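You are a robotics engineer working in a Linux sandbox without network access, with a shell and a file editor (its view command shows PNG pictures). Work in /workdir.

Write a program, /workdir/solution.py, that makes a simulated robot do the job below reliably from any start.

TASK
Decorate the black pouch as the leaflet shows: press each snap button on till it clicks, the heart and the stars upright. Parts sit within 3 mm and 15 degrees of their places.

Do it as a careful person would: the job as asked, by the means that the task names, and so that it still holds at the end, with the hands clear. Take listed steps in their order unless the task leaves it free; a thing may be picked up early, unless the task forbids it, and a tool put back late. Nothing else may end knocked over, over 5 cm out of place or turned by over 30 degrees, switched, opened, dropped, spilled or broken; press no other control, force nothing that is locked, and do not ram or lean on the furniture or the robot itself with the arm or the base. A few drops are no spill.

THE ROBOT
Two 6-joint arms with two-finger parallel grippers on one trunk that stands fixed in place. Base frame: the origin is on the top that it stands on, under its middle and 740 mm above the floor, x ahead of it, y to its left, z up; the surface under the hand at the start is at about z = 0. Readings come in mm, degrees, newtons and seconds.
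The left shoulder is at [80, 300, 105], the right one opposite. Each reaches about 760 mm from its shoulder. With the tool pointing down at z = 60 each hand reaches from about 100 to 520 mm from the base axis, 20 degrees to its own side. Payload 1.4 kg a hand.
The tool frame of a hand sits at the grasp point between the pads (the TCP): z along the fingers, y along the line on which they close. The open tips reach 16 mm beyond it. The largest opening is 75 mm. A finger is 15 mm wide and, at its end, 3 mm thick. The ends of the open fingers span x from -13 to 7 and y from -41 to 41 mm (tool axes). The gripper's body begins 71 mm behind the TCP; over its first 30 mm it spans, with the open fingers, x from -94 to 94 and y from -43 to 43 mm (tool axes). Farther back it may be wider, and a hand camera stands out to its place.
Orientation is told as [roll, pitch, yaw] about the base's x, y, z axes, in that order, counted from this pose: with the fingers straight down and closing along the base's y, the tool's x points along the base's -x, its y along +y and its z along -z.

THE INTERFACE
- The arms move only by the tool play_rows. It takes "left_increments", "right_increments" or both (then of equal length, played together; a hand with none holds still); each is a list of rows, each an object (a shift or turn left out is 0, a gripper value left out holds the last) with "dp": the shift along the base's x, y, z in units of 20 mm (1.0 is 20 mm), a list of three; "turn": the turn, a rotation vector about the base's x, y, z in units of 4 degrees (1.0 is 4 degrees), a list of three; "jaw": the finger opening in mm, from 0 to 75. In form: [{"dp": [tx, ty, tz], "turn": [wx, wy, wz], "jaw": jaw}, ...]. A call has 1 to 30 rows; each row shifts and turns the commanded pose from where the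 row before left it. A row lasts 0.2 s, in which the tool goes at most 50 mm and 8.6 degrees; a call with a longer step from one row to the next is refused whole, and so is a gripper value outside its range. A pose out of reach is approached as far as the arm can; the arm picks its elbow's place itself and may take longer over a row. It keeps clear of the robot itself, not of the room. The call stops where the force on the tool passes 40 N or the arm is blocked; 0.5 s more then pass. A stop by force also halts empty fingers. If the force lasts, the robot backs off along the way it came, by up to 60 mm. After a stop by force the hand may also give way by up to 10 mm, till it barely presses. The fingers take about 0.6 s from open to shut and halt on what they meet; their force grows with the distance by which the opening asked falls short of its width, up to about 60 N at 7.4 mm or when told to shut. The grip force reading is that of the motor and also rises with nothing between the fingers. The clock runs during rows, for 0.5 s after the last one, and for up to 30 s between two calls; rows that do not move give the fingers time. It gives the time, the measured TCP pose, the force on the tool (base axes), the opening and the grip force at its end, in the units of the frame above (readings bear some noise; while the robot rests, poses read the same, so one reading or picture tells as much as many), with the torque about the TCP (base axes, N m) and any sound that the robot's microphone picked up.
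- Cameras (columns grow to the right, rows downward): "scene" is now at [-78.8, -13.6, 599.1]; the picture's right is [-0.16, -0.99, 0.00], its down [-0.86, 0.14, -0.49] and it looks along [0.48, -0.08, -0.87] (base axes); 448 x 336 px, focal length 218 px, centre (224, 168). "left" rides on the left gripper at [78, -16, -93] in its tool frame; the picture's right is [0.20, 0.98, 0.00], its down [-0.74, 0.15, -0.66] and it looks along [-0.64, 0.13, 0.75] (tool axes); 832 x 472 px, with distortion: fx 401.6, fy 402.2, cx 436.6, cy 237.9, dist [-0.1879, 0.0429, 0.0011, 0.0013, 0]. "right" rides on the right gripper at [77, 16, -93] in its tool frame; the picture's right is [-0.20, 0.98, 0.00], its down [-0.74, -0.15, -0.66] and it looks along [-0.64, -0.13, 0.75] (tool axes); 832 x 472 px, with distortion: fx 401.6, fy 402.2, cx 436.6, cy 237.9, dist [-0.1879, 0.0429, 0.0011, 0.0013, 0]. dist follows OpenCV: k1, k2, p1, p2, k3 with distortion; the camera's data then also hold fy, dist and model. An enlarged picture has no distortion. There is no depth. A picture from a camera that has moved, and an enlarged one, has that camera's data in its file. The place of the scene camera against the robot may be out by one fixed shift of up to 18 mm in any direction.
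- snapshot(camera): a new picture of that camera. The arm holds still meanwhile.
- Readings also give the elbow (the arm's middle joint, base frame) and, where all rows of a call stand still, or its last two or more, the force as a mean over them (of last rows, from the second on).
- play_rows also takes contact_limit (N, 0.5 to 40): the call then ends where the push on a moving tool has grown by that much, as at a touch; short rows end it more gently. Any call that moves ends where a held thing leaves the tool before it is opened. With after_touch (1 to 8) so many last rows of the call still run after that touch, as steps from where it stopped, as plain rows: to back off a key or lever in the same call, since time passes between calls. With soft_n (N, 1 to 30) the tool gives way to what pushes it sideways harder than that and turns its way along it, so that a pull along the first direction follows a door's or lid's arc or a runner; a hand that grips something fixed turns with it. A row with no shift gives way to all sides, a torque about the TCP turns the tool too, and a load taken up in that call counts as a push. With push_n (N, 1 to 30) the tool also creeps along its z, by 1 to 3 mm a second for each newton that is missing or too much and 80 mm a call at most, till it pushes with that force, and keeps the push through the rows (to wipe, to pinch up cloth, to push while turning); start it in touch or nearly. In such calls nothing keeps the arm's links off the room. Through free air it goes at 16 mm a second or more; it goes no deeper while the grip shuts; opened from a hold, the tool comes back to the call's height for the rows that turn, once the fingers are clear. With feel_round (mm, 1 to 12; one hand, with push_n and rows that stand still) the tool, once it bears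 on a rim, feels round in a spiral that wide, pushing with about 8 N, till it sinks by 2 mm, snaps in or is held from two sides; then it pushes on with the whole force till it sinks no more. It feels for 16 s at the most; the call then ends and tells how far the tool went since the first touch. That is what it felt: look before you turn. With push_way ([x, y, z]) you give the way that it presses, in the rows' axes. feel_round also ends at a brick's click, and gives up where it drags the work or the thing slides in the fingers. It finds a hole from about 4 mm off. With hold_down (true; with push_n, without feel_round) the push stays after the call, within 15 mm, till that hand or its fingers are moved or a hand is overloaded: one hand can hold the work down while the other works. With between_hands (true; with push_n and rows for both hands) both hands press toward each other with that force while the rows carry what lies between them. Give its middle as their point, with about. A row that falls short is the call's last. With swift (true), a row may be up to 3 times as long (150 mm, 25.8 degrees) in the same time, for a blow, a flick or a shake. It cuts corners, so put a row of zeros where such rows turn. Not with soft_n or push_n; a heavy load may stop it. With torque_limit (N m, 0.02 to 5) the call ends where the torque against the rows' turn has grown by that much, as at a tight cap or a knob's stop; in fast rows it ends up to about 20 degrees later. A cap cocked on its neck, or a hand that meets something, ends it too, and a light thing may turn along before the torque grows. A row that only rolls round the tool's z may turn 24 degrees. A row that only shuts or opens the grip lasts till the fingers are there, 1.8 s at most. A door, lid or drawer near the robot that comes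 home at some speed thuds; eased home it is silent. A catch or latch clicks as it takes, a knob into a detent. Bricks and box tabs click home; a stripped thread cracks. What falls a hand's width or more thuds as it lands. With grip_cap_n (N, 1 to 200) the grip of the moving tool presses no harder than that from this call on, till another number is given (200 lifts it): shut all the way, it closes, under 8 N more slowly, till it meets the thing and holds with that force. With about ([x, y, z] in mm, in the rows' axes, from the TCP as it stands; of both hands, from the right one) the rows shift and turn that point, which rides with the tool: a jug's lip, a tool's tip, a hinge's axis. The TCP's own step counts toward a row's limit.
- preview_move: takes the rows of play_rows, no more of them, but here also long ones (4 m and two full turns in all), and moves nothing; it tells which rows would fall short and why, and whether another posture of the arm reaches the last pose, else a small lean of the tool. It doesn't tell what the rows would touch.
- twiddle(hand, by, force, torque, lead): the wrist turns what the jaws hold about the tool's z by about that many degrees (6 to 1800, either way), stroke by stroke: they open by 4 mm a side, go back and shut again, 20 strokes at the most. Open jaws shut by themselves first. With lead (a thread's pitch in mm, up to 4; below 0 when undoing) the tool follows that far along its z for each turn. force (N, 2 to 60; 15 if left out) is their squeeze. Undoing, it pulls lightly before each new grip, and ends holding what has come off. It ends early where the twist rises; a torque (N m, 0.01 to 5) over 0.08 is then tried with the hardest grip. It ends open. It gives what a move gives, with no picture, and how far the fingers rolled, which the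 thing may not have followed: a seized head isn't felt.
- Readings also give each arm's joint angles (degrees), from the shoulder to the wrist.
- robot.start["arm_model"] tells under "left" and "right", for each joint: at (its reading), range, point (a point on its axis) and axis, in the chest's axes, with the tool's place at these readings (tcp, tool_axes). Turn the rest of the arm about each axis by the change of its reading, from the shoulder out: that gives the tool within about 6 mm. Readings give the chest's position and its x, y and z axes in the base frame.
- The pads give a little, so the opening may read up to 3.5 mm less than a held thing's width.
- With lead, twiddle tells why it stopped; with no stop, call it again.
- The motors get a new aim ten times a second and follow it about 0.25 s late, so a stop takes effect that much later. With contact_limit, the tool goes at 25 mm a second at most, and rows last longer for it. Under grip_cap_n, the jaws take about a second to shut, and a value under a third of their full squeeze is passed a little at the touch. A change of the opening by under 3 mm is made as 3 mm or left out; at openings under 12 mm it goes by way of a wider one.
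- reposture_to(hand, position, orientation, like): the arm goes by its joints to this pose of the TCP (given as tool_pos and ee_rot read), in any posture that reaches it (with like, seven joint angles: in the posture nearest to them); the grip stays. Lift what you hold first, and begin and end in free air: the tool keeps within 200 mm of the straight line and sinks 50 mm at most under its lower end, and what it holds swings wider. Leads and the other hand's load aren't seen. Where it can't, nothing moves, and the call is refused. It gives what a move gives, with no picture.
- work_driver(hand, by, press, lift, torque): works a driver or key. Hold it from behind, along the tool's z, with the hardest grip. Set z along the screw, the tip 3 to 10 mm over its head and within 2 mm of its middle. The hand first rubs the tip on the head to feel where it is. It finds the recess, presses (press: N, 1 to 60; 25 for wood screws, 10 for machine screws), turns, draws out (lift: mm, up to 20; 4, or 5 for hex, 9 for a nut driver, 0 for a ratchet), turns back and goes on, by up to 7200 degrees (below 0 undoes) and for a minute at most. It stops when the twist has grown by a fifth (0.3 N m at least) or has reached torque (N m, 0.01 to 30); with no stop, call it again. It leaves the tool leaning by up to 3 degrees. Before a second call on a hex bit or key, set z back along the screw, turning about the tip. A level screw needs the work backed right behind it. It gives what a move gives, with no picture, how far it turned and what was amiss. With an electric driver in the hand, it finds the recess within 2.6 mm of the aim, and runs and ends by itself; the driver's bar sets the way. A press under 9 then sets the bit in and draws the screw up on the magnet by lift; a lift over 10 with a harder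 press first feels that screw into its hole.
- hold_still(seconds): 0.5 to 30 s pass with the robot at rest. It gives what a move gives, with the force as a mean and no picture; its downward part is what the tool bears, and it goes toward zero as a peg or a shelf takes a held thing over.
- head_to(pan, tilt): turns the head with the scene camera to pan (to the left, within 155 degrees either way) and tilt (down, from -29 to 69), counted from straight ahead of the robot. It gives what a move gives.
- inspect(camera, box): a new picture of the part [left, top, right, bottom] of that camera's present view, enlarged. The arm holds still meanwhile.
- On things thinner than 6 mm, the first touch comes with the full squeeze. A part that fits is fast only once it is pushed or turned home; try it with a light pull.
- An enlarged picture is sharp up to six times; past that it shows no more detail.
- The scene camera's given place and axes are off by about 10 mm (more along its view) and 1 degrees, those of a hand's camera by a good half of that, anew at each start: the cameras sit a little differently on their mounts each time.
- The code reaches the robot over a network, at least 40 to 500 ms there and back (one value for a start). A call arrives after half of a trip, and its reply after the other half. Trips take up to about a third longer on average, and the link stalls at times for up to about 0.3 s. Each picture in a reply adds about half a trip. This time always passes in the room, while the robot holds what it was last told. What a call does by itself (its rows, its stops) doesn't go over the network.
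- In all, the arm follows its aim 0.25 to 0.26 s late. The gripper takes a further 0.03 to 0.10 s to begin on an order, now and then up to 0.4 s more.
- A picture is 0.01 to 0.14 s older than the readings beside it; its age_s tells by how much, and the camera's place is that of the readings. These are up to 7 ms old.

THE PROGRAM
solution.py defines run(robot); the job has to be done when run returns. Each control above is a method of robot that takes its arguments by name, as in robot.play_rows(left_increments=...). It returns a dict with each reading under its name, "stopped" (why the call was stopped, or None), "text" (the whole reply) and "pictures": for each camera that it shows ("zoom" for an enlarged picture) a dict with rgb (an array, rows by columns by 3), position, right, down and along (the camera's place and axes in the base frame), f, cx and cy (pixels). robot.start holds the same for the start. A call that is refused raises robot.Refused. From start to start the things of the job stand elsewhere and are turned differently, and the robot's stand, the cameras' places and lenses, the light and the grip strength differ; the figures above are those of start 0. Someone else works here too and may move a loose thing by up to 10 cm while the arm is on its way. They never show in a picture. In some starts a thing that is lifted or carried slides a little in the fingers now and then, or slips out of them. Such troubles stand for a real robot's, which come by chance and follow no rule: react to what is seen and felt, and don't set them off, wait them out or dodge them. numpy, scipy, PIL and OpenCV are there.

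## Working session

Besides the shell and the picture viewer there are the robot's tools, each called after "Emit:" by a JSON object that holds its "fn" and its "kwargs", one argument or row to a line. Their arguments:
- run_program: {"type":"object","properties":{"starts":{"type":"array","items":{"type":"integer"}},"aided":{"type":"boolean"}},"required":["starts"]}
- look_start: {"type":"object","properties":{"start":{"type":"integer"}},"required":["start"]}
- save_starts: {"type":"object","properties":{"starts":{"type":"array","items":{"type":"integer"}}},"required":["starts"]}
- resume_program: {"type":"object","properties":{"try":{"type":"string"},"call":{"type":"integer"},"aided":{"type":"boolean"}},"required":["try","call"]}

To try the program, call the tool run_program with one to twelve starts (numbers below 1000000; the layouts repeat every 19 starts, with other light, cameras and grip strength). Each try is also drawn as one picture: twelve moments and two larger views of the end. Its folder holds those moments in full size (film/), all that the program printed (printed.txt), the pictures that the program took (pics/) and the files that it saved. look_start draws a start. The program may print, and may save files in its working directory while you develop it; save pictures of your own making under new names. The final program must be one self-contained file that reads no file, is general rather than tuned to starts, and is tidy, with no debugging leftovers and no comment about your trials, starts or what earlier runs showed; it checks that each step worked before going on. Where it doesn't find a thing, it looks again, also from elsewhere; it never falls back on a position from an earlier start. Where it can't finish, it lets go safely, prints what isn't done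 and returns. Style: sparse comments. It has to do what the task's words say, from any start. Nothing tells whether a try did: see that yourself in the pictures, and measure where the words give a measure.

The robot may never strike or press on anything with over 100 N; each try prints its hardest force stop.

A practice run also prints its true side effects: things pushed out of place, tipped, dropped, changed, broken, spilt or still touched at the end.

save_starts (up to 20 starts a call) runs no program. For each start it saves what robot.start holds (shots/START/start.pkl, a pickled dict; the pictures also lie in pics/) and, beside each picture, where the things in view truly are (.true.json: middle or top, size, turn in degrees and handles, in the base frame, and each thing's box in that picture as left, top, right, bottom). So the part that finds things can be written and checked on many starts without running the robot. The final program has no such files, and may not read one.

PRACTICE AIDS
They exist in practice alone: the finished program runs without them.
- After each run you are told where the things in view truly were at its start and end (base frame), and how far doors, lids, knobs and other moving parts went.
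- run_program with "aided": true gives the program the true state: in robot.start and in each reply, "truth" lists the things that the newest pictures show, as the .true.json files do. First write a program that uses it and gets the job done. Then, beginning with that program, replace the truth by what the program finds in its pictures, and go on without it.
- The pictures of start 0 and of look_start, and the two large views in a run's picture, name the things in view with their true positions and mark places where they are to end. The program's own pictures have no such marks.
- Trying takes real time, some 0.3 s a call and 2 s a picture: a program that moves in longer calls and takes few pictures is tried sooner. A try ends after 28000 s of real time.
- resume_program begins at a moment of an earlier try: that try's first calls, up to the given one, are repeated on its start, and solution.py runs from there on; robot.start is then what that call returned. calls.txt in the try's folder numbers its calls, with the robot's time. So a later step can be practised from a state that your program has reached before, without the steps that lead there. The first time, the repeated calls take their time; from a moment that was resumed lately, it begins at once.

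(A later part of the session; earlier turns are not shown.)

```bash
cd /workdir; cat src/g_arm.py src/h_plan.py
```

```text
# ---------------------------------------------------------------- an arm with its camera

TRAVEL = 64.0
BARRED = 100.0


class Setback(Exception):
    """A step didn't go as it should; it may be tried again."""


TROUBLES = (Setback, ValueError, cv2.error)


def stance_of(hand, q):
    """Azimuth and radius of the hand's root, height of the TCP, pitch, sway and roll."""
    *_, root, tool = links(hand, q)
    return np.array([q[0], norm((root - foot(hand))[:2]), tool[2, 3], q[1:4].sum() - 180, q[4], q[5]])


def stance_pose(hand, stance):
    azimuth, radius, height, pitch, sway, roll = stance
    rot = rz(azimuth) @ ry(pitch) @ rx(sway) @ rz(roll) @ DOWN
    place = foot(hand) + rz(azimuth)[:, 0] * radius + rot @ TCP
    return frame(rot, (*place[:2], height))


def detours(a, b):
    """Ways from one stance to another, the plainest first."""
    yield [a, b]
    height = max(a[2], b[2], TRAVEL)
    for radius in (260, 220, 300, 190):
        for ease in (1, 0):
            drawn = [np.array([s[0], radius, height, 0, 0, s[5] * ease]) for s in (a, b)]
            yield [a, (drawn[0] + drawn[1]) / 2, b]
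            yield [a, *drawn, b]
    chance = np.random.default_rng(0)
    for _ in range(200):
        aside = chance.normal(0, [22, 50, 15, 8, 4, 20])
        aside[2] = abs(aside[2])
        yield [a, a + aside, b + aside, b]
        yield [a, (a + b) / 2 + aside, b]


def stances_along(stances):
    for a, b in zip(stances, stances[1:]):
        yield from np.linspace(a, b, 4 + int((np.abs(b - a) / [3, 15, 15, 6, 6, 10]).max()))


def between(a, b, t):
    return frame(turn(t * turn_of(b @ inv(a))) @ a[:3, :3], a[:3, 3] + t * (b[:3, 3] - a[:3, 3]))


def rows_along(poses):
    return [{"dp": ((b[:3, 3] - a[:3, 3]) / 20).tolist(), "turn": (turn_of(b @ inv(a)) / 4).tolist()}
            for a, b in zip(poses, poses[1:])]


def squeeze(room, ample, most=10):
    """A cost that grows as some room shrinks from ample to none."""
    return BARRED - room if room < 0 else most * max(0.0, 1 - room / ample) ** 2


class Link:
    """The robot and its latest readings."""

    def __init__(self, robot):
        self.robot, self.state = robot, robot.start
        self.snaps, self.popped = 0, False

    def call(self, control, **arguments):
        try:
            self.state = getattr(self.robot, control)(**arguments)
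        except self.robot.Refused as refusal:
            raise Setback(f"a move was refused: {refusal}") from None
        # A stud snaps as it goes home, and pops if it comes out again.
        heard = str(self.state.get("heard"))
        net = heard.count("snap") - heard.count("pop")
        self.snaps, self.popped = self.snaps + net, net < 0 or (self.popped and net == 0)
        return self.state

    def picture(self, camera, box=None):
        if box is None:
            return View(self.robot.snapshot(camera=camera)["pictures"][camera])
        return View(self.robot.inspect(camera=camera, box=[int(v) for v in box])["pictures"]["zoom"])


class Arm:
    """Poses are true ones unless named read; the errors of the readings are learnt from what the camera sees."""

    def __init__(self, link, room, hand):
        self.link, self.room, self.hand = link, room, hand
        self.errors = np.zeros(8)
        self.sights = []
        self.lens = View(link.robot.start["pictures"][hand])
        self.eye = self.eye_read = inv(self.read()) @ self.lens.pose
        self.balance = np.ones(3)
        self.home = self.neighbour = None
        self.balks, self.setbacks = [], 0
        self.held = self.width = None
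        self.surety = 0.0

    def reading(self, name):
        return self.link.state[f"{self.hand}_{name}"]

    def gap(self):
        return self.reading("finger_gap")

    def read(self):
        rot = Rotation.from_euler("xyz", self.reading("ee_rot"), degrees=True).as_matrix()
        return frame(rot @ DOWN, self.reading("tool_pos"))

    def true(self, q, errors=None):
        errors = self.errors if errors is None else errors
        return shifted(tool_at(self.hand, q + errors[:6]), (*errors[6:], 0))

    def joints(self, pose):
        """What the joints read when the tool is truly at a pose."""
        q = joints_for(self.hand, shifted(pose, (*-self.errors[6:], 0)))
        return None if q is None else q - self.errors[:6]

    def joints_now(self):
        azimuth, shoulder, _, elbow, wrist, sway, roll = self.reading("joint angles")
        q, side = joints_for(self.hand, self.read()), SIDE[self.hand]
        return np.array([-side * azimuth, shoulder, elbow, wrist, side * (sway - 90), side * roll]) if q is None else q

    def pose(self):
        return self.true(self.joints_now())

    def camera(self):
        return self.pose() @ self.eye

    def learn(self, thing, key, flat=False, place=None):
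        """Note a thing's pose in the camera's frame: its origin is at the table's height, and it lies
        where it lay at other sights with that key, near the place where the scene camera saw it."""
        self.sights = self.sights[:4] + self.sights[4:][-30:] + [(self.joints_now(), self.eye @ thing, key, flat, place)]

        def misses(errors):
            out, last = [], {}
            for q, held, key, flat, place in self.sights:
                pose = self.true(q, errors) @ held
                before, last[key] = last.get(key, pose), pose
                out += [pose[2, 3] * (1 if flat else 0.6), *(pose - before)[:2, 3]]
                if flat:
                    out += [*(pose[:2, 2] * 130), (pose[:3, 0] @ before[:3, 1]) * 130]
                if place is not None:
                    out += [*(pose[:2, 3] - place[:2]) * 0.25]
            return np.array(out)

        self.errors = settle(misses, self.errors, [1.5, 2, 2, 2, 2, 2, 12, 12], 1.2, 4)

    # ---- where it can go

    def strain(self, pose, gap=40.0):
        """How ill a pose suits the arm; BARRED or more if it can't or mustn't go there."""
        q = self.joints(pose)
        if q is None:
            return 3 * BARRED
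        low, high = JOINT_RANGE[self.hand].T
        cost = squeeze(np.minimum(q - low, high - q).min() - 2, 6) + squeeze(q[2] - 30, 35) + squeeze(q[1] + 42, 8)
        if cost >= BARRED:
            return cost
        centres, radii = bulk(self.hand, q + self.errors[:6], gap)
        centres[:, :2] += self.errors[6:]
        heights, cluttered = (centres[:, 2] - radii)[:-4], (self.room.at(self.room.open, centres) < radii)[:-4]
        beside = norm(centres[:, None] - self.neighbour[0]) - self.neighbour[1]
        astray = (self.room.at(self.room.outside, centres) + radii)[norm((centres - foot(self.hand))[:, :2]) > 370]
        margin = max([-4.0] + [needed for balk, needed in self.balks if np.abs(q - balk).max() < 14])
        return (cost + squeeze(self_clearance(self.hand, q) - margin, 29, 48) + squeeze(self.room.clearance(centres, radii) - 4, 30)
                + squeeze(heights.min() - 3, 20) + squeeze(heights[cluttered].min(initial=99) - 17, 31, 38)
                + squeeze((beside.min(1) - radii).min() - 25, 40) + squeeze(90 - astray.max(initial=0), 40))

    def reluctance(self):
        """A cost for an arm that keeps failing at the present step."""
        return 12.0 * max(0, self.setbacks - 1)

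    def stance(self, pose):
        q = self.joints(pose)
        if q is None:
            raise Setback("a pose is out of reach")
        return stance_of(self.hand, q + self.errors[:6])

    def standing(self, stance):
        return shifted(stance_pose(self.hand, stance), (*self.errors[6:], 0))

    def raised(self, pose, height=TRAVEL):
        """A pose at least that high over the given one, drawn in or leant where the arm needs it."""
        if pose[2, 3] >= height:
            return pose
        out = unit((pose[:3, 3] - foot(self.hand)) * [1, 1, 0])
        choices = [(abs(inward) / 15 + abs(lean) / 4, frame(turn(lean * np.cross(out, UP)) @ pose[:3, :3], (*(pose[:2, 3] - inward * out[:2]), height)))
                   for inward in (0, 15, 30, -15) for lean in (0, 6, 12, -6)]
        if self.strain(choices[0][1]) < 3:
            return choices[0][1]
        return min(choices, key=lambda choice: choice[0] + self.strain(choice[1]))[1]

    def route(self, goal):
        """The stances by which the hand gets to a goal, and the worst strain on the way beyond that of its ends."""
        ends = max(self.strain(self.pose(), self.gap()), self.strain(goal, self.gap()))
        best = np.inf, None
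        for count, stances in enumerate(detours(self.stance(self.pose()), self.stance(goal))):
            worst = 0.0
            for stance in stances_along(stances):
                worst = max(worst, self.strain(self.standing(stance), self.gap()))
                if worst >= best[0] - 1:
                    break
            else:
                best = worst, stances
            if best[0] < ends + 3 or (count > 15 and best[0] < BARRED / 4):
                break
        return best[1], best[0] if best[0] > ends + 3 else 0.0

    # ---- moving

    def play(self, rows, **options):
        for k in range(0, len(rows), 30):
            snaps = self.link.snaps
            reply = self.link.call("play_rows", **{f"{self.hand}_increments": rows[k:k + 30]}, **options)
            if self.link.snaps > snaps and self.width and not options:
                raise Setback("the held button snapped in before or after the push")
            if reply["stopped"]:
                raise Setback(f"the {self.hand} arm stopped: {reply['stopped']}")
            if "out of reach" in reply["text"]:
                q = self.joints_now()
                self.balks.append((q, min(self_clearance(self.hand, q) + 3, 20)))
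                raise Setback(f"the {self.hand} arm fell short of a pose")

    def aims(self, path, step):
        """Read poses along path(t), t from 0 to 1, about step mm apart, easing in and out."""
        marks = [path(t) for t in np.linspace(0, 1, 13)]
        size = max(max(norm(b[:3, 3] - a[:3, 3]) / step, norm(turn_of(b @ inv(a))) / 7) for a, b in zip(marks, marks[1:]))
        count = max(1, int(np.ceil(12 * size)))
        weights = np.r_[0.4, np.ones(count), 0.4] if count > 2 else np.ones(count)
        joints = [self.joints(path(t)) for t in np.cumsum(weights) / weights.sum()]
        if any(q is None for q in joints):
            raise Setback("a pose is out of reach")
        return [tool_at(self.hand, q) for q in joints]

    def glide(self, goal, step=12.0):
        start = self.pose()
        self.play(rows_along([self.read()] + self.aims(lambda t: between(start, goal, t), step)) + [{}])

    def climb(self, goal):
        """Go up to a pose, anew while the hand stays well below it, as it does after a push."""
        for _ in range(4):
            self.glide(goal)
            if self.pose()[2, 3] > goal[2, 3] - 7:
                return

    def rise(self):
        if self.pose()[2, 3] < TRAVEL - 6:
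            self.climb(self.raised(self.pose()))

    def travel(self, goal, jaw=None):
        """Go over everything on the table to a goal, or to the travelling height above it."""
        self.rise()
        stances, worst = self.route(self.raised(goal))
        if worst >= BARRED:
            raise Setback(f"there is no clear way for the {self.hand} arm")
        poses = [self.read()]
        for a, b in zip(stances, stances[1:]):
            poses += self.aims(lambda t: self.standing(a + t * (b - a)), 32.0)
        rows = rows_along(poses) + [{}]
        if jaw is not None:
            rows[0]["jaw"] = float(jaw)
        self.play(rows)

    def reach(self, goal, near, tries=3):
        """Come at a pose along the fingers, with the same run-up each time, so that the joints' slack is the same.
        near is for each of the tool's axes. False if the hand has met something instead."""
        short = 0.0
        for k in range(tries):
            start = self.pose()
            aim = goal if k == 0 else between(start, goal, 0.8)
            behind = aim @ frame(None, (0, 0, -9))
            poses = self.aims(lambda t: between(start, behind, t), 12.0) + self.aims(lambda t: between(behind, aim, t), 4.0)
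            self.play(rows_along([self.read()] + poses) + [{}])
            miss = (inv(self.pose()) @ goal)[:3, 3]
            short += miss[2]
            if miss[2] > 1 and (self.reading("wrist_force")[2] > 6 or short > 9):
                self.glide(self.pose() @ frame(None, (0, 0, -short)))
                return False
            if (np.abs(miss) < near).all():
                break
        return True

    def creep(self, base, height, near, tries=12):
        """Come down to a height over a pose, each joint from the same side every time, so that its slack is
        the same; near is for the tool's x, since trim can see to its y."""
        goal = shifted(base, height * UP)
        low, high, q = self.joints(base), self.joints(shifted(base, 8 * UP)), self.joints(goal)
        if low is None or high is None or q is None:
            raise Setback("a pose is out of reach")
        back = np.sign(high - low) * np.clip(np.abs(high - low), 0.9, 3.0)
        back[[0, 4, 5]] = 0.7, -1.2, 1.5
        for k in range(tries):
            start, now = self.pose(), self.joints_now()
            aim = now + (q - now) * (0.7 if k > 1 else 1)
            lead = self.aims(lambda t: between(start, self.true(aim + back), t), 12.0)
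            self.play(rows_along([self.read()] + lead + [tool_at(self.hand, aim + t * back) for t in (1, 0.5, 0.15, 0)]) + [{}])
            miss = np.abs((inv(self.pose()) @ goal)[:3, 3])
            if (miss < np.array([near * (1 + k / 8), 1.5, 1.2 + near])).all():
                return

    def trim(self, sideways, near=0.12):
        """Shift the fingers along their closing line by the roll alone, which has little slack."""
        goal = self.joints_now()[5] + np.degrees(-sideways / TCP[0])
        for _ in range(5):
            q = self.joints_now()
            if abs(goal - q[5]) < np.degrees(near / TCP[0]):
                return
            self.play(rows_along([tool_at(self.hand, q), tool_at(self.hand, np.r_[q[:5], goal])]))

    def jaw(self, opening):
        self.play([{"jaw": float(opening)}, {}])

    def push(self, force, rows):
        self.play([{}] * rows, push_n=force, push_way=[0, 0, -1])

    def ease(self):
        """Take the load off after a push, which leaves a soft arm's command far below the hand."""
        for _ in range(5):
            force, height = self.reading("wrist_force")[2], self.pose()[2, 3]
            if force < 3:
                return
            self.play([{"dp": [0, 0, min(force, 6) / 15]}, {}])
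            if self.pose()[2, 3] > height + 1.5:
                return

    def back_off(self):
        """Go straight back from what lies between the fingers."""
        goal = self.pose() @ frame(None, (0, 0, -20))
        self.climb(min(goal, shifted(self.pose(), 20 * UP), key=lambda pose: self.strain(pose, self.gap()) >= BARRED))

    def let_go(self):
        """Open before easing off, since pads that still grip can draw a stud out."""
        self.jaw(max(self.width, self.gap()) + 7)
        self.held = self.width = None
        self.ease()
        self.back_off()

    # ---- seeing

    def look(self):
        return self.link.picture(self.hand)

    def zoom(self, point, half):
        """An enlarged picture round a point in the camera's frame, half mm high to each side."""
        lens = self.lens
        size = np.array([lens.size[0] / lens.size[1], 1]) * max(half * lens.f[0] / point[2], lens.size[1] / 12)
        size *= min(1, (lens.size[1] - 2) / 2 / size[1])
        middle = np.clip(lens.project(point), size, lens.size - size)
        return self.link.picture(self.hand, np.r_[middle - size, middle + size])


# ---------------------------------------------------------------- choosing how to hold a button and where to take it

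SPINS = range(0, 360, 18)
TILTS = (0, -9, 9, -18, 18, -27, 27, -35, 35, -42, 42)
OPENING = 13.0
EYE = (78, 0, -93)


def holds(kind, upright):
    """Where the pads may meet a button: turn of their line, the point between them, the width there."""
    if kind == "heart":
        slanting = [(way - side * 47.4, np.array([side * 2.6, 2.4, 7.5]), 23.8) for side in (-1, 1) for way in (0, 180)]
        return [(spin, np.array([0, 5.5, 7.5]), 27.2) for spin in (90, 270)] + ([] if upright else slanting)
    if kind == "star":
        return [(spin + way, rz(spin) @ [0, 4.4, 7.5], 27.0) for spin in range(0, 360, 72) for way in (90, 270)]
    return [(spin, np.array([0, 0, 7.5]), 20.0) for spin in SPINS]


def fingertips(gap):
    return np.concatenate([finger(FINGER_END[:4], gap, side) for side in (-1, 1)])


def lean_of(pose):
    return angle(pose[:3, 2], UP)


def on_edge(pose):
    return 60 < lean_of(pose) < 120


def falls_back(lean):
    """A cost for letting go of a button so far over that it falls on its face."""
    return 3.0 * np.clip(lean - 99, 0, 25)


def plainness(kind, eye):
    """How well a button shows from a place in its frame; 0.5 is enough to measure it."""
    facing = unit(eye - SHAPES[kind].middle)[2]
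    return {"heart": max(facing, -0.7 * facing), "star": abs(facing)}.get(kind, facing + 0.5)


def lowest_tip(held, gap):
    """The fingertips' height over the stud's end of a button held at that pose in the tool's frame."""
    return apply(inv(held), fingertips(gap))[:, 2].min()


def drawn_back(kind, button, grasp, width):
    """How far a grasp has to be drawn back to keep the fingertips off the table, and later off the pouch."""
    lowest = {"heart": 2.6, "star": 1.8}.get(kind, 3.2)
    floor = apply(button, SHAPES[kind].hull)[:, 2].min()
    tips = apply(grasp, fingertips(width + OPENING))
    back = (floor + lowest - 0.3 - apply(button, tips)[:, 2].min()) / -(button @ grasp)[2, 2]
    return max(0.0, back, (lowest + 0.2 - tips[:, 2].min()) / -grasp[2, 2] if lean_of(button) < 35 else 0.0)


def grasps(kind, button):
    """The ways to take a button as it lies: (price, the tool in the button's frame, width, a name for like ways)."""
    upright = lean_of(button) < 35
    depth, weight = (11.5, 0.25) if SHAPES[kind] is ROUND else (10.5, 0.5)
    for spin, middle, width in holds(kind, upright):
        for tilt in TILTS if upright else range(-180, 180, 8):
            rot = rz(spin) @ ry(tilt) @ DOWN
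            axes = button[:3, :3] @ rot
            slant, skew = angle(axes[:, 2], -UP), abs(angle(axes[:, 1], UP) - 90)
            if slant > 43 or skew > 24:
                continue
            grasp = frame(rot, middle - rot @ [np.clip(1 - tilt * upright / 9, -2.5, 2.5), 0, depth])
            back = drawn_back(kind, button, grasp, width)
            price = weight * back ** 2 + (skew / 7) ** 2 + (min(abs(tilt), 30) / 14) ** 2 + (slant / 25) ** 2
            if not upright:
                price += 30 * np.clip(0.5 - plainness(kind, apply(grasp, EYE)), 0, 0.7)
            yield price, grasp @ frame(None, (0, 0, -back)), width, (spin % (SHAPES[kind].period or 1), tilt, round(back))


def seats(step):
    """The button's poses on the pouch that will do, with the stud's end on top of the socket, and their prices."""
    kind = STEPS[step][0]
    spins = {"heart": (0, -5, 5), "star": range(0, 360, 72)}.get(kind, SPINS)
    return [(3.0 * (kind == "heart" and spin != 0), frame(rz(spin), SOCKETS[step])) for spin in spins]


def crowding(tool, gap, things):
    """A cost for fingers that come near things, given as place and radius."""
    tips = apply(tool, np.r_[fingertips(gap), [(-11, s * (gap / 2 + 4), 6) for s in (-1, 1)]])
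    room = min((norm((tips - place)[:, :2]).min() - radius for place, radius in things), default=99)
    return squeeze(max(room, 0), 7) + 5 * max(0, min(-room, 4))


def best_seat(arm, step, held, width, pouch, seated):
    """The cost and the seat that suit an arm best, with a button held at that pose in the tool's frame."""
    others = [(apply(pouch, SOCKETS[k]), 10 if SHAPES[STEPS[k][0]] is ROUND else 14) for k in seated]
    marks = apply(pouch, np.delete(SOCKETS, step, 0))
    best = 3 * BARRED, None
    for price, seat in seats(step):
        tool = pouch @ seat @ inv(held)
        # Far out the arm is so soft that a push shoves the stud sideways.
        cost = price + arm.strain(tool, width) + max(0, norm((tool[:3, 3] - foot(arm.hand))[:2]) - 420) / 6
        if cost < min(best[0], BARRED):
            hover = shifted(tool, 20 * UP)
            ahead, aside, _ = apply(inv(hover), marks).T
            shown = (arm.lens.shows(arm.lens.project(apply(inv(hover @ arm.eye), marks)), 30) & (np.abs(aside) > -1.2 * ahead - 10)).sum()
            cost += (arm.strain(hover, width) + crowding(tool, width + 7, others) + 0.4 * (9 - shown)
                     + (arm.joints(tool)[5] / 70) ** 2)
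            best = min(best, (cost, seat), key=lambda choice: choice[0])
    return best


def resting(kind, rot, place):
    """A button's pose with its middle over a place and its lowest point on the table."""
    shape = SHAPES[kind]
    return frame(rot, (*(place - rot @ shape.middle)[:2], -(shape.hull @ rot[2]).min()))
```

```bash
cd /workdir; sed -n 300,462p src/i_job.py
```

```text
        return self.leads[-1]

    def forget(self, kind, place, radius):
        self.leads = [lead for lead in self.leads if kind not in (None, lead.kind) or norm((lead.place - place)[:2]) > radius]

    def sweep(self):
        """Look over the table with the hands' cameras, a picture at each turn."""
        for arm in sorted(self.arms, key=lambda arm: arm is not self.active):
            for azimuth, radius, roll in ((75, 215, 0), (25, 215, 0), (-25, 215, 0), (-70, 215, 0), (40, 230, 100), (40, 230, -100), (-40, 230, -100), (110, 215, 0)):
                pose = arm.standing([azimuth * SIDE[arm.hand], radius, 135, 0, 0, roll * SIDE[arm.hand]])
                if arm.strain(pose, 75) < 20 and arm.route(pose)[1] < 20:
                    self.use(arm)
                    arm.travel(pose, jaw=0)
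                    self.add_leads(arm.look(), arm.camera(), arm.balance, False)
                    yield

    def searches(self):
        """Look further and further; at each turn, the least likeness that is worth a closer look."""
        yield 0.3
        self.survey()
        yield 0.3
        for _ in self.sweep():
            yield 0.3
        yield 0.0

    def locate(self, kind):
        """Find a loose button. Gives the arm that is over it and its pose."""
        expected = [lead for lead in self.leads_for(kind) if lead.likeness == EXPECTED][:1]
        for least in self.searches():
            for _ in range(6):
                leads = [lead for lead in self.leads_for(kind) if lead.likeness > least]
                if not leads:
                    break
                arm = self.nearest_arm(leads[0].place)
                try:
                    button = self.examine(arm, leads[0])
                finally:
                    self.forget(kind, leads[0].place, 30)
                if button is not None:
                    self.forget(kind, button[:3, 3], 30)
                    self.expect(kind, apply(button, SHAPES[kind].middle))
                    return arm, button
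        self.leads += expected
        self.vain_searches += 1
        raise Setback(f"no loose {kind} button is to be seen")

    # ---- taking it

    def neighbours(self, place):
        """The things round a loose button, as place and radius."""
        things = [(lead.place, 13) for lead in self.leads if lead.likeness > 0.5 and 24 < norm((lead.place - place)[:2]) < 70]
        return things + self.met + [(apply(self.pouch, SOCKETS[step]), 13) for step in self.seated]

    def topple(self, arm, kind, button):
        """Push over a button that stands on its edge, so that it falls on its stud. False if there is no room for that."""
        middle, way = apply(button, SHAPES[kind].middle), -unit(button[:3, 2] * [1, 1, 0])
        tip = np.r_[middle[:2], apply(button, SHAPES[kind].hull)[:, 2].min() + 15 - 3 * self.topples]
        things, choices = self.neighbours(middle), []
        if (self.room.at(self.room.wide_open, [middle + 18 * way, middle - 24 * way]) < (20, 8)).any():
            return False
        for spin in SPINS:
            for tilt in (0, -15, 15):
                rot = rz(heading(way) + spin) @ ry(tilt) @ DOWN
                start, end, landing = (frame(rot, tip + along * way - TIP * rot[:, 2]) for along in (-24, 4, 22))
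                cost = (arm.strain(start, 0) + arm.strain(end, 0) + arm.strain(start @ frame(None, (0, 0, -28)), 0) + abs(tilt) / 5
                        + 6 * abs(way @ rot[:, 0]) + crowding(start, 0, things) + crowding(landing, 0, things))
                choices.append((cost, start, end))
        cost, start, end = min(choices, key=lambda choice: choice[0])
        note('topple', kind=kind, h=arm.hand, cost=cost, button=button)
        if cost > 50:
            return False
        self.topples += 1
        arm.travel(start @ frame(None, (0, 0, -28)), jaw=0)
        arm.reach(start, (2, 2, 1.5))
        arm.glide(end, 4.0)
        arm.rise()
        return True

    def choose_grasp(self, step, button, arms):
        """The cost, the arm, the tool's pose in the button's frame and the width that suit the whole step best."""
        kind = STEPS[step][0]
        things = self.neighbours(apply(button, SHAPES[kind].middle))
        floor = apply(button, SHAPES[kind].hull)[:, 2].min()
        best, onward = (3 * BARRED, None, None, None), {}
        for arm in arms:
            for price, grasp, width, name in grasps(kind, button):
                tool = button @ grasp
                cost = price + arm.strain(tool, width + OPENING) + 1.5 * (arm is not self.active)
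                if cost >= BARRED or cost + arm.reluctance() >= best[0]:
                    continue
                cost += arm.strain(tool @ frame(None, (0, 0, -26)), width + OPENING) + crowding(tool, width + OPENING, things)
                cost += (arm.joints(tool)[5] / 80) ** 2 + 6 * sum(norm(turn_of(tool @ inv(old))) < 25 for old in self.tried)
                if floor < 6:
                    cost += squeeze(self.room.at(self.room.wide_open, apply(tool, fingertips(width + OPENING))).min(), 14)
                if (arm, name) not in onward:
                    lean = angle(grasp[:3, 2], -UP)
                    direct = best_seat(arm, step, inv(grasp), width, self.pouch, self.seated)[0] if lean < 30 else BARRED
                    onward[arm, name] = min(direct, self.relay_price() + 0.3 * max(0, lean - 30) + falls_back(lean - 41))
                if cost < BARRED:
                    best = min(best, (cost + onward[arm, name] + arm.reluctance(), arm, grasp, width), key=lambda choice: choice[0])
        note('grasp' if best[1] else 'nograsp', kind=kind, cost=best[0], h=best[1] and best[1].hand, grasp=best[2], button=button)
        return best

    def relay_price(self):
        return 22.0 + 15 * self.relays

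    def refit(self, arm, kind, held, spread, search, either_side=False):
        """Measure a button anew, from its pose in the tool's frame. Gives that, or None, and the share that fits."""
        tool = inv(arm.eye)
        view = arm.zoom(apply(tool @ held, SHAPES[kind].middle), 19 + search)
        shape, fits = shape_seen(kind, tool @ held), []
        for wider, image in product((1, 2), contrasts(view, kind, shape)):
            pose, share = fit_button(view, image, shape, tool @ held, np.array(spread) * wider, (tool, arm.gap()),
                                     (2.5,) * wider + (2, 1.5, 1, 0.6, 0.5), search * wider)
            pose, share = fit_button(view, image, shape, pose, spread, (tool, arm.gap()), (1, 0.6, 0.5), 0.4)
            fits.append((share, pose))
            if share > 0.82:
                break
        share, pose = max(fits, key=lambda fit: fit[0])
        note('fit', h=arm.hand, kind=kind, pose=pose, prior=tool @ held, q=share, fingers=(tool, arm.gap()), cam=arm.camera(), spread=spread, search=search)
        if share < 0.62:
            return None, share
        pose = shifted(pose, -EDGE_LOSS * pose[:3, 3])
        return arm.eye @ (stud_side(view, pose, True) if kind == "star" and either_side else pose), share

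    def check_hold(self, arm, kind):
        """Measure how the held button sits in the fingers now."""
        held, share = self.refit(arm, kind, arm.held, (3, 3, 3, 8, 8, 8), 4)
        if share < 0.8 and angle(arm.held[:3, 2], -UP) > 40 and arm.gap() > arm.width - 4.5:
            return
        if held is None:
            arm.held = None
            raise Setback(f"the {kind} button has slipped")
        old, new = (apply(pose, SHAPES[kind].middle) for pose in (arm.held, held))
        sight = unit(old - arm.eye[:3, 3])
        across = new - old - sight * (sight @ (new - old))
        if share < min(arm.surety, 0.92) and norm(across) < 1.5:
            # Glare and dark reflections make a button seem smaller or larger, and so farther or nearer.
            arm.held = shifted(arm.held, across)
        else:
            arm.held, arm.surety = held, share

    def take(self, arm, kind, button, grasp, width):
        self.tried.append(button @ grasp)
        arm.travel(button @ grasp @ frame(None, (0, 0, -26)), jaw=width + OPENING)
        least = 0.0
        for k, search in enumerate((7, 3, 3, 3, 3)):
            back = max(least, drawn_back(kind, button, grasp, width))
            aim = grasp @ frame(None, (0, 0, -back))
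            free = arm.reach(button @ aim @ frame(None, (0, 0, -18 * (k == 0))), (2, 2, 1) if k else 4)
            held, _ = self.refit(arm, kind, inv(arm.pose()) @ button, (4, 4, 4, *[4 if 35 < lean_of(button) < 160 else 1.5] * 2, 4), search, True)
            if held is None or norm(turn_of(inv(button) @ arm.pose() @ held)) > 25:
                raise Setback(f"the {kind} button doesn't lie as it did")
            button = arm.pose() @ held
            miss = (held @ aim)[:3, 3]
            if not free and miss[2] > 5:
                self.met += [(apply(button @ aim, (0, side * (arm.gap() / 2 + 2), TIP)), 7) for side in (-1, 1)]
                raise Setback(f"the {arm.hand} hand has met something")
            if not free:
                least = back + max(miss[2], 0) + 0.5
            if (np.abs(miss) < np.array([2.2, 2.5, 1.4 if free else 3.0]) * (1 + max(0, k - 1) / 5)).all():
                break
        else:
```

```bash
cd /workdir; cat dev/drops.py; cat dev/e13.py; cat dev/e12.py; cat dev/sum.py; cat dev/rep.py
```

```text
exec(open('dev/lib.py').read())
f=lambda x,d=0:np.array2string(np.round(np.asarray(x,float),d),separator=' ',max_line_width=300,formatter={'float_kind':lambda v:'%g'%(v+0)})
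for run in sys.argv[1:]:
    L=list(calls(run)); line=''; truth=[]; on=False
    for i,(n,name,k,r,pic) in enumerate(L):
        if r.get('truth'): truth=r['truth']
        if name=='note:drop':
            on=True; line+='\n  %d DROP %s'%(n,k['kind']); kind=k['kind']
        if not on: continue
        if name=='note:measure':
            if k['pose'] is None or k['q']<.68: line+=' m%d:%.2f'%(n,k['q'])
            else:
                W=k['cam']@k['pose']; t=min((t for t in truth if 'snap' in t['name']),key=lambda t:norm(np.array(t['centre'][:2])-W[:2,3]))
                line+=' M%d:%.2f/%d(%d)'%(n,k['q'],lean_of(W),t['tilt'])
        if name=='note:grasp': line+=' G%s%.0f/%d'%(k['h'][0],k['cost'],angle(k['grasp'][:3,2],-UP))
        if name=='note:nograsp': line+=' NOGRASP'
        if name=='note:relay': line+=' R%d>%d'%(k['lean'],lean_of(k['button']))
        if name=='note:topple': line+=' T%.0f'%k['cost']
        if name=='note:setback' and 'purpose' not in k['text']: line+=' !%d %s!'%(n,k['text'][-28:].strip())
        if name=='note:snapped': line+=' OK'; on=False
    print(run[5:],line)
TROUBLES=(Exception,)
_run=run
def run(robot):
    robot=Spy(robot)
    seed=int(abs(robot.start['left_tool_pos'][2])*10+abs(robot.start['right_tool_pos'][0])*10); rng=np.random.default_rng(seed)
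    mode='drop'; print(mode); done=set(); cur=[0]
    _take,_push_in,_confirm=Job.take,Job.push_in,Job.confirm
    def take(s,arm,kind,*a):
        _take(s,arm,kind,*a)
        if mode=='drop' and cur[0] not in done:
            done.add(cur[0]); spots=sorted(s.bare_spots(arm),key=lambda p:abs(norm(p-foot(arm.hand))-290)-min(s.room.at(s.room.open,p),90))
            for p in spots:
                rot=rz(heading(p-foot(arm.hand))+rng.uniform(-40,40))@ry(rng.choice([-1,1])*rng.uniform(20,40))@rx(rng.uniform(-25,25))@DOWN; goal=frame(rot,p+66*UP)
                if arm.strain(goal)<10: break
            arm.travel(goal); note('drop',kind=kind)
            try: arm.play([{'jaw':arm.gap()+6,'dp':[.3,.3,0]},{'dp':[.3,.3,0]},{'dp':[.3,.3,0]},{},{},{},{},{}])
            except Setback: pass
            raise Setback('dropped on purpose')
    def push_in(s,arm,base,forces):
        if mode=='pop' and cur[0] not in done:
            done.add(cur[0])
            if not _push_in(s,arm,base,(1.5,)): s.link.snaps+=1; s.fake=True
            return True
        return _push_in(s,arm,base,forces)
    def confirm(s,arm,step):
        if getattr(s,'fake',False): s.fake=False; s.link.snaps-=1; s.link.popped=True
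        return _confirm(s,arm,step)
    def decorate(s):
        s.insist(s.begin,0)
        for step in (0,1,3,7,8):
            cur[0]=step; s.start_step()
            try: s.insist(lambda: s.do_step(step),step)
            except Setback as e:
                print('GAVE UP',step,str(e)[-60:])
                if s.holder(): s.put_away(s.holder(),STEPS[step][0])
        print('seated',list(s.seated))
    Job.take,Job.push_in,Job.confirm,Job.decorate=take,push_in,confirm,decorate
    Job.finish=lambda s:None
    try: _run(robot)
    finally: dump()
TROUBLES=(Exception,)
_run=run
def run(robot):
    robot=Spy(robot)
    try: _run(robot)
    finally:
        dump(); print('setbacks',[(k['step'],k['text'][-70:]) for n,k,r in LOG if n=='note:setback'][:12])
exec(open('dev/lib.py').read())
f=lambda x,d=1:np.array2string(np.round(np.asarray(x,float),d),separator=' ',max_line_width=300,formatter={'float_kind':lambda v:'%g'%(v+0)})
for run in sys.argv[1:]:
    print(run,end=''); line=''
    for n,name,k,r,pic in calls(run):
        if name=='note:grasp': line+=' [%d %s %s c%.0f]'%(n,k['kind'][:3],k['h'][0],k['cost']) if k['cost']>12 else ' [%s%s]'%(k['kind'][:3],k['h'][0].upper())
        if name=='note:attempt' and k['deeper']: line+=' d%.1f'%k['deeper']
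        if name=='note:push': line+=' %.1f%s'%(k['z'],'S' if 'snap' in k['text'] else '')
        if name=='note:relay': line+=' RELAY'
        if name=='note:measure' and k['q']<.8: line+=' m%.2f'%k['q']
        if name=='note:fit' and k['q']<.75: line+=' f%d:%.2f'%(n,k['q'])
        if name=='note:pouch' and k['q']<5: line+=' p%d:%.1f'%(n,k['q'])
        if name=='note:setback': line+=' !!%d %s!!'%(n,k['text'][-45:])
        if name=='note:confirm':
            o=None if k['button'] is None else twist(inv(k['seat'])@k['button'])
            if o is None or norm(o[:2])>1.5: line+=' CONF'+('None' if o is None else f(o))
    print(line)
exec(open('dev/lib.py').read())
L=pickle.load(open(sys.argv[1]+'/log.pkl','rb')); a,b=(int(sys.argv[2]),int(sys.argv[3])) if len(sys.argv)>2 else (0,9999); n=0; only=sys.argv[4].split(',') if len(sys.argv)>4 else None
f=lambda x,d=1:np.array2string(np.round(np.asarray(x,float),d),separator=' ',max_line_width=300,formatter={'float_kind':lambda v:'%g'%(v+0)})
truth=[]
for name,k,r in L[1:]:
    if not name.startswith('note'):
        n+=1; truth=r.get('truth') or truth
        if a<=n<=b and (r.get('stopped') or 'out of reach' in r.get('text','')): print(n,'STOP',r['stopped'])
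        continue
    t=name[5:]
    if not a<=n<=b or (only and t not in only): continue
    if t=='fingers': print(n,t,k['h'],round(k['share'],2))
    elif t=='pouch': print(n,t,k['h'][0],round(k['q'],1),f(twist(k['cam']@inv(k['pose']))))
    elif t=='measure': print(n,t,k['h'][0],k['kind'],round(k['q'],2),k['pose'] is not None and (f((k['cam']@k['pose'])[:3,3]),round(lean_of(k['cam']@k['pose']))))
    elif t=='grasp': print(n,t,k['h'][0],round(k['cost'],1),'tilt',round(angle(k['grasp'][:3,2],-UP)),'q',f(joints_for(k['h'],k['button']@k['grasp']),0))
    elif t=='fit': print(n,t,round(k['q'],2),'d',f((inv(k['fingers'][0])@k['pose']-inv(k['fingers'][0])@k['prior'])[:3,3]),f(turn_of(inv(k['fingers'][0])@k['pose']@inv(k['prior'])@k['fingers'][0])),'at',f(apply(inv(k['fingers'][0])@k['pose'],(0,0,7.5))),'gap',k['fingers'][1])
    elif t=='shut': print(n,t,f(k['miss']),k['gap'])
    elif t=='aimed': print(n,t,f(k['miss'][:3,3],2))
    elif t=='attempt': print(n,t,round(k['deeper'],1))
    elif t=='push': print(n,t,k['force'],round(k['z'],1),f(k['F'],0),'SNAP' if 'snap' in k['text'] else '')
    elif t=='touch': print(n,t,f(twist(k['stud'])),round(k['deeper'],1))
    elif t=='relay': print(n,t,k['kind'],k['h'][0],'cost',round(k['cost'],1),'lean',round(k['lean']),'->',round(lean_of(k['button'])),f(k['button'][:3,3],0))
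    elif t=='setback': print(n,t,k['step'],k['text'][-200:])
    elif t=='topple': print(n,t,k['h'][0],round(k['cost'],1),f(k['button'][:3,3]),f(k['button'][:3,2],2))
    elif t=='snapped': print(n,t,k['step'])
    elif t=='confirm': print(n,t,k['kind'],k['button'] is not None and f(twist(inv(k['seat'])@k['button'])))
    elif t=='seat': print(n,t,{a:(round(b,1) if isinstance(b,float) else b) for a,b in k.items()})
```

```bash
cd /workdir; python dev/drops.py runs/034_start{7,0,1,3,9,13,25,16} | cut -c1-420
```

```text
034_start7 
  48 DROP heart m68:0.22 m73:0.24 m83:0.23 m88:0.25 m116:0.20 m119:0.22 m122:0.20 M129:0.83/179(180) Gr76/140 !135 right hand has met something! M141:0.84/179(180) Gr102/140 R140>99 m164:0.45 m167:0.37 m170:0.53 m183:0.25 m188:0.23 M193:0.78/47(97) Gr55/11 m199:0.46 m202:0.31 m205:0.51 !205 rt button isn't where it was! M211:0.80/46(97) Gl59/44 !214 button doesn't lie as it did! M219:0.80/46(97) Gl65/44 !222 button d
  345 DROP star M350:0.86/11(90) Gl4/8 !353 button doesn't lie as it did! M361:0.90/90(90) M364:0.91/91(90) Gr36/52 R51>10 M392:0.94/1(0) Gl16/0 M398:0.94/0(0) Gl15/0 OK
  437 DROP red M444:0.77/174(180) M447:0.80/175(180) Gr74/140 m453:0.68 m454:0.00 M457:0.81/174(180) M460:0.69/178(180) Gr102/148 R144>103 M482:0.81/104(107) Gl63/92 M487:0.80/104(107) Gl61/92 R92>51 M511:0.91/1(0) Gl1/0 OK
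  550 DROP teal M555:0.89/2(0) Gl1/0 OK
  613 DROP blue M618:0.88/1(0) Gl1/0 OK
034_start0 
  37 DROP heart m42:0.34 M43:0.75/177(180) m46:0.22 M47:0.75/178(180) m50:0.25 m53:0.29 Gl85/140 m66:0.57 m67:0.23 m70:0.23 m73:0.30 !75 rt button isn't where it was! m78:0.19 m81:0.27 m84:0.59 m85:0.22 m90:0.33 m102:0.29 m111:0.31 m116:0.30 m137:0.31 m148:0.30 m151:0.22 m154:0.22 m159:0.29 m168:0.00 m171:0.43 m178:0.50 m181:0.00 !183 e heart button is to be seen! m189:0.18 m192:0.27 m195:0.35 m196:0.18 m201:0.27 m21
  480 DROP star M485:0.93/0(180) Gr90/140 R140>99 M509:0.84/89(90) M512:0.93/90(90) Gr52/52 R52>19 M533:0.90/11(19) Gr4/0 R16>0 M556:0.92/17(19) Gr9/26 OK
  605 DROP red M610:0.91/1(0) Gr2/8 OK
  650 DROP teal M655:0.89/2(0) Gr1/0 OK
  704 DROP blue M709:0.90/1(0) Gr1/0 R2>0 M730:0.90/1(0) Gr1/0 OK
034_start1 
  59 DROP heart m64:0.20 M65:0.84/178(180) Gl87/140 !77 left hand has met something! m89:0.25 m139:0.49 m142:0.54 m145:0.53 m148:0.56 m151:0.52 m154:0.54 m161:0.23 m164:0.00 m167:0.47 m170:0.52 m173:0.47 m176:0.38 m179:0.00 !179 e heart button is to be seen! m186:0.25 m189:0.24 m243:0.50 m246:0.55 m249:0.61 m252:0.58 m255:0.53 m258:0.55 m261:0.42 m264:0.42 m267:0.00 m272:0.00 m275:0.00 m278:0.00 m281:0.00 !281 e hear
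  423 DROP star m428:0.66 M429:0.94/1(180) Gl83/140 !437 dn't shut on the star button! M445:0.88/1(180) Gr71/140 !466 dn't shut on the star button! M471:0.92/3(180) Gr75/140 !481 dn't shut on the star button! M486:0.90/1(180) Gl97/140 M492:0.89/0(180) Gl109/140 !501 dn't shut on the star button! M509:0.91/3(180) Gr97/140 !518 dn't shut on the star button! M523:0.92/1(180) Gr106/140 !533 dn't shut on the star button! 
  686 DROP red M691:0.92/1(0) Gl1/0 OK
  741 DROP teal M746:0.90/0(0) Gl0/0 !754 pose is now the measured one! M767:0.90/0(0) Gl13/0 OK
  812 DROP blue M817:0.79/176(180) M820:0.75/177(180) M823:0.82/176(180) Gr73/140 R138>97 M847:0.85/88(90) Gl60/84 M852:0.87/88(90) Gl58/84 R83>42 M874:0.91/0(0) Gl1/0 OK
034_start3 
  55 DROP heart M60:0.76/178(180) M63:0.69/177(180) M66:0.83/178(180) Gr90/140 !79 n't shut on the heart button! M84:0.84/178(180) Gr105/140 R139>98 m119:0.39 m120:0.21 m121:0.32 M124:0.70/178(180) m127:0.00 m130:0.00 m131:0.35 m132:0.49 Gl107/180 R179>138 M160:0.68/178(180) m163:0.46 m166:0.64 m167:0.60 Gl107/180 R179>138 m194:0.41 m204:0.39 m213:0.41 m221:0.40 m226:0.38 m233:0.45 m255:0.32 m258:0.42 m261:0.41 m270:
  679 DROP star M684:0.96/0(0) Gl2/0 !690 left hand has met something! M698:0.94/1(0) Gr11/26 OK
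  747 DROP red M752:0.90/1(0) Gl1/0 R3>0 M796:0.92/1(0) Gl1/0 OK
  840 DROP teal M845:0.91/1(0) Gl2/0 R29>0 M869:0.91/13(23) Gl3/8 OK
  923 DROP blue M928:0.74/178(180) m931:0.00 m932:0.00 m933:0.00 M938:0.81/177(180) Gr72/140 M944:0.76/178(180) M947:0.76/178(180) M950:0.74/179(180) Gr71/140 R140>99 M971:0.86/88(90) Gl65/92 M977:0.88/88(90) Gl63/92 R92>51 M1000:0.90/0(0) Gl2/0 OK
034_start9 
  50 DROP heart M55:0.81/87(90) Gr43/68 R66>25 M77:0.91/17(18) Gl5/17 OK
  128 DROP star M133:0.92/2(180) Gr83/140 !144 dn't shut on the star button! M149:0.91/2(180) Gr86/140 !163 dn't shut on the star button! M168:0.92/1(180) Gr104/140 R138>97 M198:0.91/91(90) Gl51/52 R52>11 M221:0.91/1(19) Gl2/0 OK
  261 DROP red M266:0.91/1(0) Gl2/0 R1>0 M288:0.92/1(0) Gl2/0 OK
  345 DROP teal m350:0.00 m351:0.00 m354:0.00 m355:0.00 m356:0.00 m359:0.00 M360:0.79/176(180) M363:0.79/175(180) Gr79/140 m369:0.00 m370:0.00 m373:0.00 m374:0.00 m375:0.00 m378:0.00 m381:0.00 m382:0.00 m383:0.00 m386:0.64 m387:0.00 m388:0.00 !388 al button isn't where it was! m391:0.00 m392:0.00 m395:0.00 m396:0.00 m397:0.00 m400:0.00 m403:0.00 m404:0.00 m405:0.00 m408:0.00 m409:0.00 m410:0.00 m466:0.00 m469:0.00 m4
  713 DROP blue M718:0.71/0(0) M721:0.88/0(0) Gr1/0 OK
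034_start13 
  37 DROP heart M42:0.91/15(18) NOGRASP !42 can get at the heart button! M55:0.71/33(18) M58:0.71/13(18) M62:0.94/18(18) NOGRASP !62 can get at the heart button! M66:0.69/16(18) M69:0.70/48(18) M73:0.93/18(18) NOGRASP !73 can get at the heart button! M77:0.69/15(18) m80:0.68 M84:0.94/18(18) NOGRASP !84 can get at the heart button! M90:0.71/13(18) M93:0.89/15(18) NOGRASP !93 can get at the heart button! M96:0.70/11(18
  175 DROP star M180:0.91/1(0) Gr2/0 OK
  221 DROP red M226:0.82/2(0) Gr0/0 OK
  275 DROP teal M280:0.90/1(0) Gr1/0 OK
  322 DROP blue M329:0.88/2(0) Gr6/17 OK
034_start25 
  51 DROP heart M58:0.95/17(18) Gr19/17 R22>0 M79:0.93/12(18) Gl6/8 M85:0.93/11(18) Gl4/8 OK
  135 DROP star M140:0.92/2(180) Gl72/140 !155 dn't shut on the star button! M162:0.91/0(180) Gr82/140 !173 dn't shut on the star button! M178:0.91/0(180) Gr86/140 !186 dn't shut on the star button! M191:0.91/1(180) Gl91/140 M197:0.93/1(180) Gl96/140 !208 dn't shut on the star button! M215:0.91/3(180) Gr102/140 !225 dn't shut on the star button! M230:0.91/0(180) Gr100/140 !242 dn't shut on the star button! M250:0.92/
  330 DROP red M335:0.86/88(90) Gl37/59 R60>19 M355:0.92/1(0) Gl1/0 R12>0 M376:0.92/1(0) Gl1/0 OK
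  420 DROP teal M425:0.91/1(0) Gl9/17 OK
  467 DROP blue M472:0.77/176(180) m475:0.00 m478:0.68 M481:0.79/176(180) Gl74/140 R140>99 M501:0.89/87(90) M504:0.87/87(90) M507:0.89/89(90) Gr59/76 M513:0.90/89(90) M516:0.82/90(90) Gr58/76 R75>34 M539:0.90/0(0) Gl3/0 M545:0.90/1(0) Gl2/0 OK
034_start16 
  40 DROP heart M45:0.81/179(180) Gr80/140 R140>99 M70:0.75/82(90) m73:0.44 M76:0.86/93(90) Gl61/76 M89:0.90/89(90) Gl62/84 R83>42 M112:0.91/17(18) Gr8/0 OK
  167 DROP star M172:0.93/9(19) Gr2/0 OK
  215 DROP red M220:0.90/0(0) Gl4/8 OK
  275 DROP teal M280:0.90/0(0) Gr1/0 !304 pose is now the measured one! R4>0 M341:0.91/1(0) Gr14/0 M347:0.90/0(0) Gr13/0 OK
  392 DROP blue M397:0.91/1(0) Gr1/0 !406 pose is now the measured one! M421:0.90/1(0) Gr14/0 M427:0.90/0(0) Gr13/0 OK
```

```bash
cd /workdir; cat dev/cl.py; python dev/rep.py runs/034_start1 744 770; python dev/cl.py runs/034_start1 747 758; echo; python dev/rep.py runs/034_start16 280 312; python dev/cl.py runs/034_start16 298 308; echo; python dev/rep.py runs/034_start16 397 412; python dev/cl.py runs/034_start16 398 409
```

```text
exec(open('dev/lib.py').read())
a,b=int(sys.argv[2]),int(sys.argv[3])
f=lambda x,d=1:np.array2string(np.round(np.asarray(x,float),d),separator=' ',max_line_width=300,formatter={'float_kind':lambda v:'%g'%(v+0)})
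for n,name,k,r,pic in calls(sys.argv[1]):
    if a<=n<=b and name=='play_rows' and 'refused' not in r:
        h='left' if 'left_increments' in k else 'right'; rows=k[h+'_increments']
        print(n,h[0],len(rows),'d',f(sum(np.array(x.get('dp',[0,0,0])) for x in rows)*20),'pos',f(r[h+'_tool_pos']),f(r[h+'_ee_rot'],0),'F',f(r[h+'_wrist_force'],0),'g',r[h+'_finger_gap'],{a:b for a,b in k.items() if 'incr' not in a} or '',(r['stopped'] or '')[:60],r.get('heard') or '', 'SHORT' if 'out of reach' in r['text'] else '')
    elif a<=n<=b and not name.startswith('note'): print(n,name,r.get('refused',''))
746 measure l teal 0.9 ('[310.6 405.7 -3.9]', 1)
746 grasp l 0.4 tilt 0 q [22 15 113 52 1 -4]
749 fit 1.0 d [-0.8 -0.4 0.1] [-0.1 -0.8 0] at [2.4 -0.2 33] gap 32.7
751 fit 0.99 d [-0.6 0.1 1.1] [-0.1 -0.1 0] at [0.3 -0.2 13] gap 32.7
754 STOP stopped in row 1 (left hand): the force on the tool passed its limit at 40 N (the readings are from after the stop); the commanded pose is now the measured one
754 setback 7 the left arm stopped: stopped in row 1 (left hand): the force on the tool passed its limit at 40 N (the readings are from after the stop); the commanded pose is now the measured one
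767 measure l teal 0.9 ('[435.2 434.4 -1.6]', 1)
767 grasp l 12.6 tilt 0 q [23 39 76 64 0 31]
770 fit 1.0 d [1.5 -2.6 -0.6] [-0.7 0.1 0] at [3 -3.8 31.5] gap 32.7
747 l 2 d [-12.1 -9.8 -2.3] pos [303.5 402.2 62.3] [0 2 18] F [1 0 0] g 32.7    
748 l 8 d [0.4 0.2 -28.2] pos [305.5 402.9 37.1] [1 1 18] F [0 1 0] g 32.7    
749 inspect 
750 l 7 d [-1.5 -0.7 -20.4] pos [303.8 402.4 16.8] [1 1 18] F [-1 -1 0] g 32.7    
751 inspect 
752 l 1 d [0.1 -0.3 0] pos [303.8 402.4 16.8] [1 1 18] F [-2 0 0] g 32.7    
753 l 1 d [0.1 -0.3 0] pos [303.8 402.3 16.8] [1 1 19] F [0 1 1] g 32.7    
754 l 2 d [0 0 0] pos [303 402.5 17] [1 1 19] F [0 0 0] g 18.5  stopped in row 1 (left hand): the force on the tool passed i  
755 l 2 d [0 0 0] pos [303.3 402.5 17] [1 1 19] F [0 0 0] g 18.5    
756 l 3 d [-0.1 -0.3 19.9] pos [302.4 401.5 34.6] [1 1 19] F [0 -1 0] g 18.5    
757 l 6 d [0.1 0 29.8] pos [303.3 401.9 63.9] [1 1 19] F [0 0 -1] g 18.5    
758 l 7 d [123.1 26.5 0.9] pos [425.6 429.3 68.4] [0 1 19] F [-2 0 -1] g 18.5    

280 measure r teal 0.9 ('[151.9 -54 -1.9]', 1)
280 grasp r 0.8 tilt 0 q [70 12 116 51 0 2]
283 fit 1.0 d [-0.5 0.3 0.2] [0.5 -0.5 0] at [0.1 -0.5 31.2] gap 32.9
286 fit 0.95 d [-0.7 -0.4 1.2] [-0.2 0.3 0] at [0.8 -0.1 14] gap 32.9
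288 fit 0.95 d [-0.5 0.2 1] [-0.2 0.3 0] at [-0.1 -0.3 12.4] gap 32.9
290 shut [-0.7 -0.2 -0.1] 18.5
292 fit 0.86 d [-0.9 -0.9 -2.3] [2.9 2.5 0] at [-0.1 -0.3 9.1] gap 18.5
296 pouch r 9.0 [295.8 -141.1 -0.4 -0.1 0 -90.3]
297 fit 0.98 d [-0.2 0 0.5] [-0.4 0.7 0.1] at [0.1 -0.3 8.9] gap 18.5
299 pouch r 9.7 [296.2 -141.6 -0.5 -0.1 0 -90.4]
300 fit 0.99 d [-0.7 -0.3 1] [0.3 0.1 0] at [-0.1 -0.4 9.3] gap 18.5
300 attempt 0.0
302 aimed [0.19 0.09 -3.45]
303 push 14 -0.6 [2 1 12] 
304 STOP stopped in row 7 (right hand): the force on the tool passed its limit at 40 N (the readings are from after the stop); the commanded pose is now the measured one
304 setback 7 the right arm stopped: stopped in row 7 (right hand): the force on the tool passed its limit at 40 N (the readings are from after the stop); the commanded pose is now the measured one
310 pouch r 9.7 [296.3 -141.6 -0.2 -0.1 0.1 -90.3]
311 fit 0.99 d [-0.4 0 0.5] [-0.6 0.3 0] at [0 -0.4 9] gap 18.5
311 attempt 0.0
298 r 7 d [-5.6 -8.5 -0.5] pos [336.9 -172.7 52.3] [4 -2 15] F [0 1 1] g 18.5    
299 snapshot 
300 inspect 
301 r 6 d [1.5 -0.8 -15.5] pos [340.2 -174.1 35.9] [4 -2 14] F [-2 0 0] g 18.5    
302 r 6 d [-1.8 0.6 0.9] pos [338 -173.7 37.7] [4 -2 15] F [2 2 0] g 18.5    
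303 r 8 d [0 0 0] pos [338.7 -173.1 33.7] [4 -3 15] F [2 1 12] g 18.5 {'push_n': 14, 'push_way': [0, 0, -1]}   
304 r 8 d [0 0 0] pos [338.7 -173.5 32] [4 -4 15] F [1 0 0] g 18.5 {'push_n': 24, 'push_way': [0, 0, -1]} stopped in row 7 (right hand): the force on the tool passed   
305 r 2 d [0 0 0] pos [338.8 -173.5 31.8] [4 -4 15] F [1 0 1] g 18.5    
306 r 3 d [-1.4 -1.3 19.8] pos [337.2 -174.9 45.5] [4 -4 15] F [-1 0 -1] g 18.5    
307 r 3 d [0.1 0 18.9] pos [336.8 -174.7 63.9] [4 -4 15] F [0 1 0] g 18.5    
308 r 2 d [1.7 1.2 0.7] pos [340.1 -173.6 68.7] [4 -3 15] F [-1 0 0] g 18.5    

397 measure r blue 0.91 ('[169.7 5.1 -1.7]', 1)
397 grasp r 0.7 tilt 0 q [70 24 100 55 0 2]
400 fit 1.0 d [-0.8 1.6 -0.1] [0 -0.3 0] at [2.1 1.6 32.6] gap 33.3
403 fit 0.95 d [-0.5 0 1.2] [-0.2 0.1 0] at [-0.3 -0.5 12.1] gap 33.3
406 STOP stopped in row 1 (right hand): the force on the tool passed its limit at 40 N (the readings are from after the stop); the commanded pose is now the measured one
406 setback 8 the right arm stopped: stopped in row 1 (right hand): the force on the tool passed its limit at 40 N (the readings are from after the stop); the commanded pose is now the measured one
398 r 2 d [-6.2 0.9 -0.3] pos [174.5 -1.4 62.5] [2 0 68] F [0 1 -1] g 33.3    
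399 r 8 d [-1.2 1.7 -26.2] pos [173.7 1.6 39.2] [2 -1 69] F [1 1 0] g 33.3    
400 inspect 
401 r 7 d [-2 -0.4 -19.9] pos [172.7 2.3 20.5] [2 0 69] F [0 0 0] g 33.3    
402 r 7 d [-0.8 -0.8 -1] pos [171.1 0.7 18.4] [2 0 69] F [0 1 1] g 33.3    
403 inspect 
404 r 1 d [0.4 -0.1 0] pos [171.1 -0.1 17.9] [2 0 69] F [1 2 0] g 33.3    
405 r 1 d [0.1 -0.1 0] pos [171.5 0 17.8] [2 0 69] F [1 0 1] g 33.3    
406 r 2 d [0 0 0] pos [172.4 -0.3 18.5] [2 0 69] F [0 1 1] g 18.9  stopped in row 1 (right hand): the force on the tool passed   
407 r 2 d [0 0 0] pos [172.2 -0.2 18.4] [2 0 69] F [0 0 0] g 18.5    
408 r 3 d [0 -0.4 19.9] pos [171.6 -2.3 35.9] [2 0 69] F [0 0 -1] g 18.5    
409 r 6 d [0 0.1 28.6] pos [171.2 -1.2 63.5] [2 0 69] F [0 0 0] g 18.5    
```

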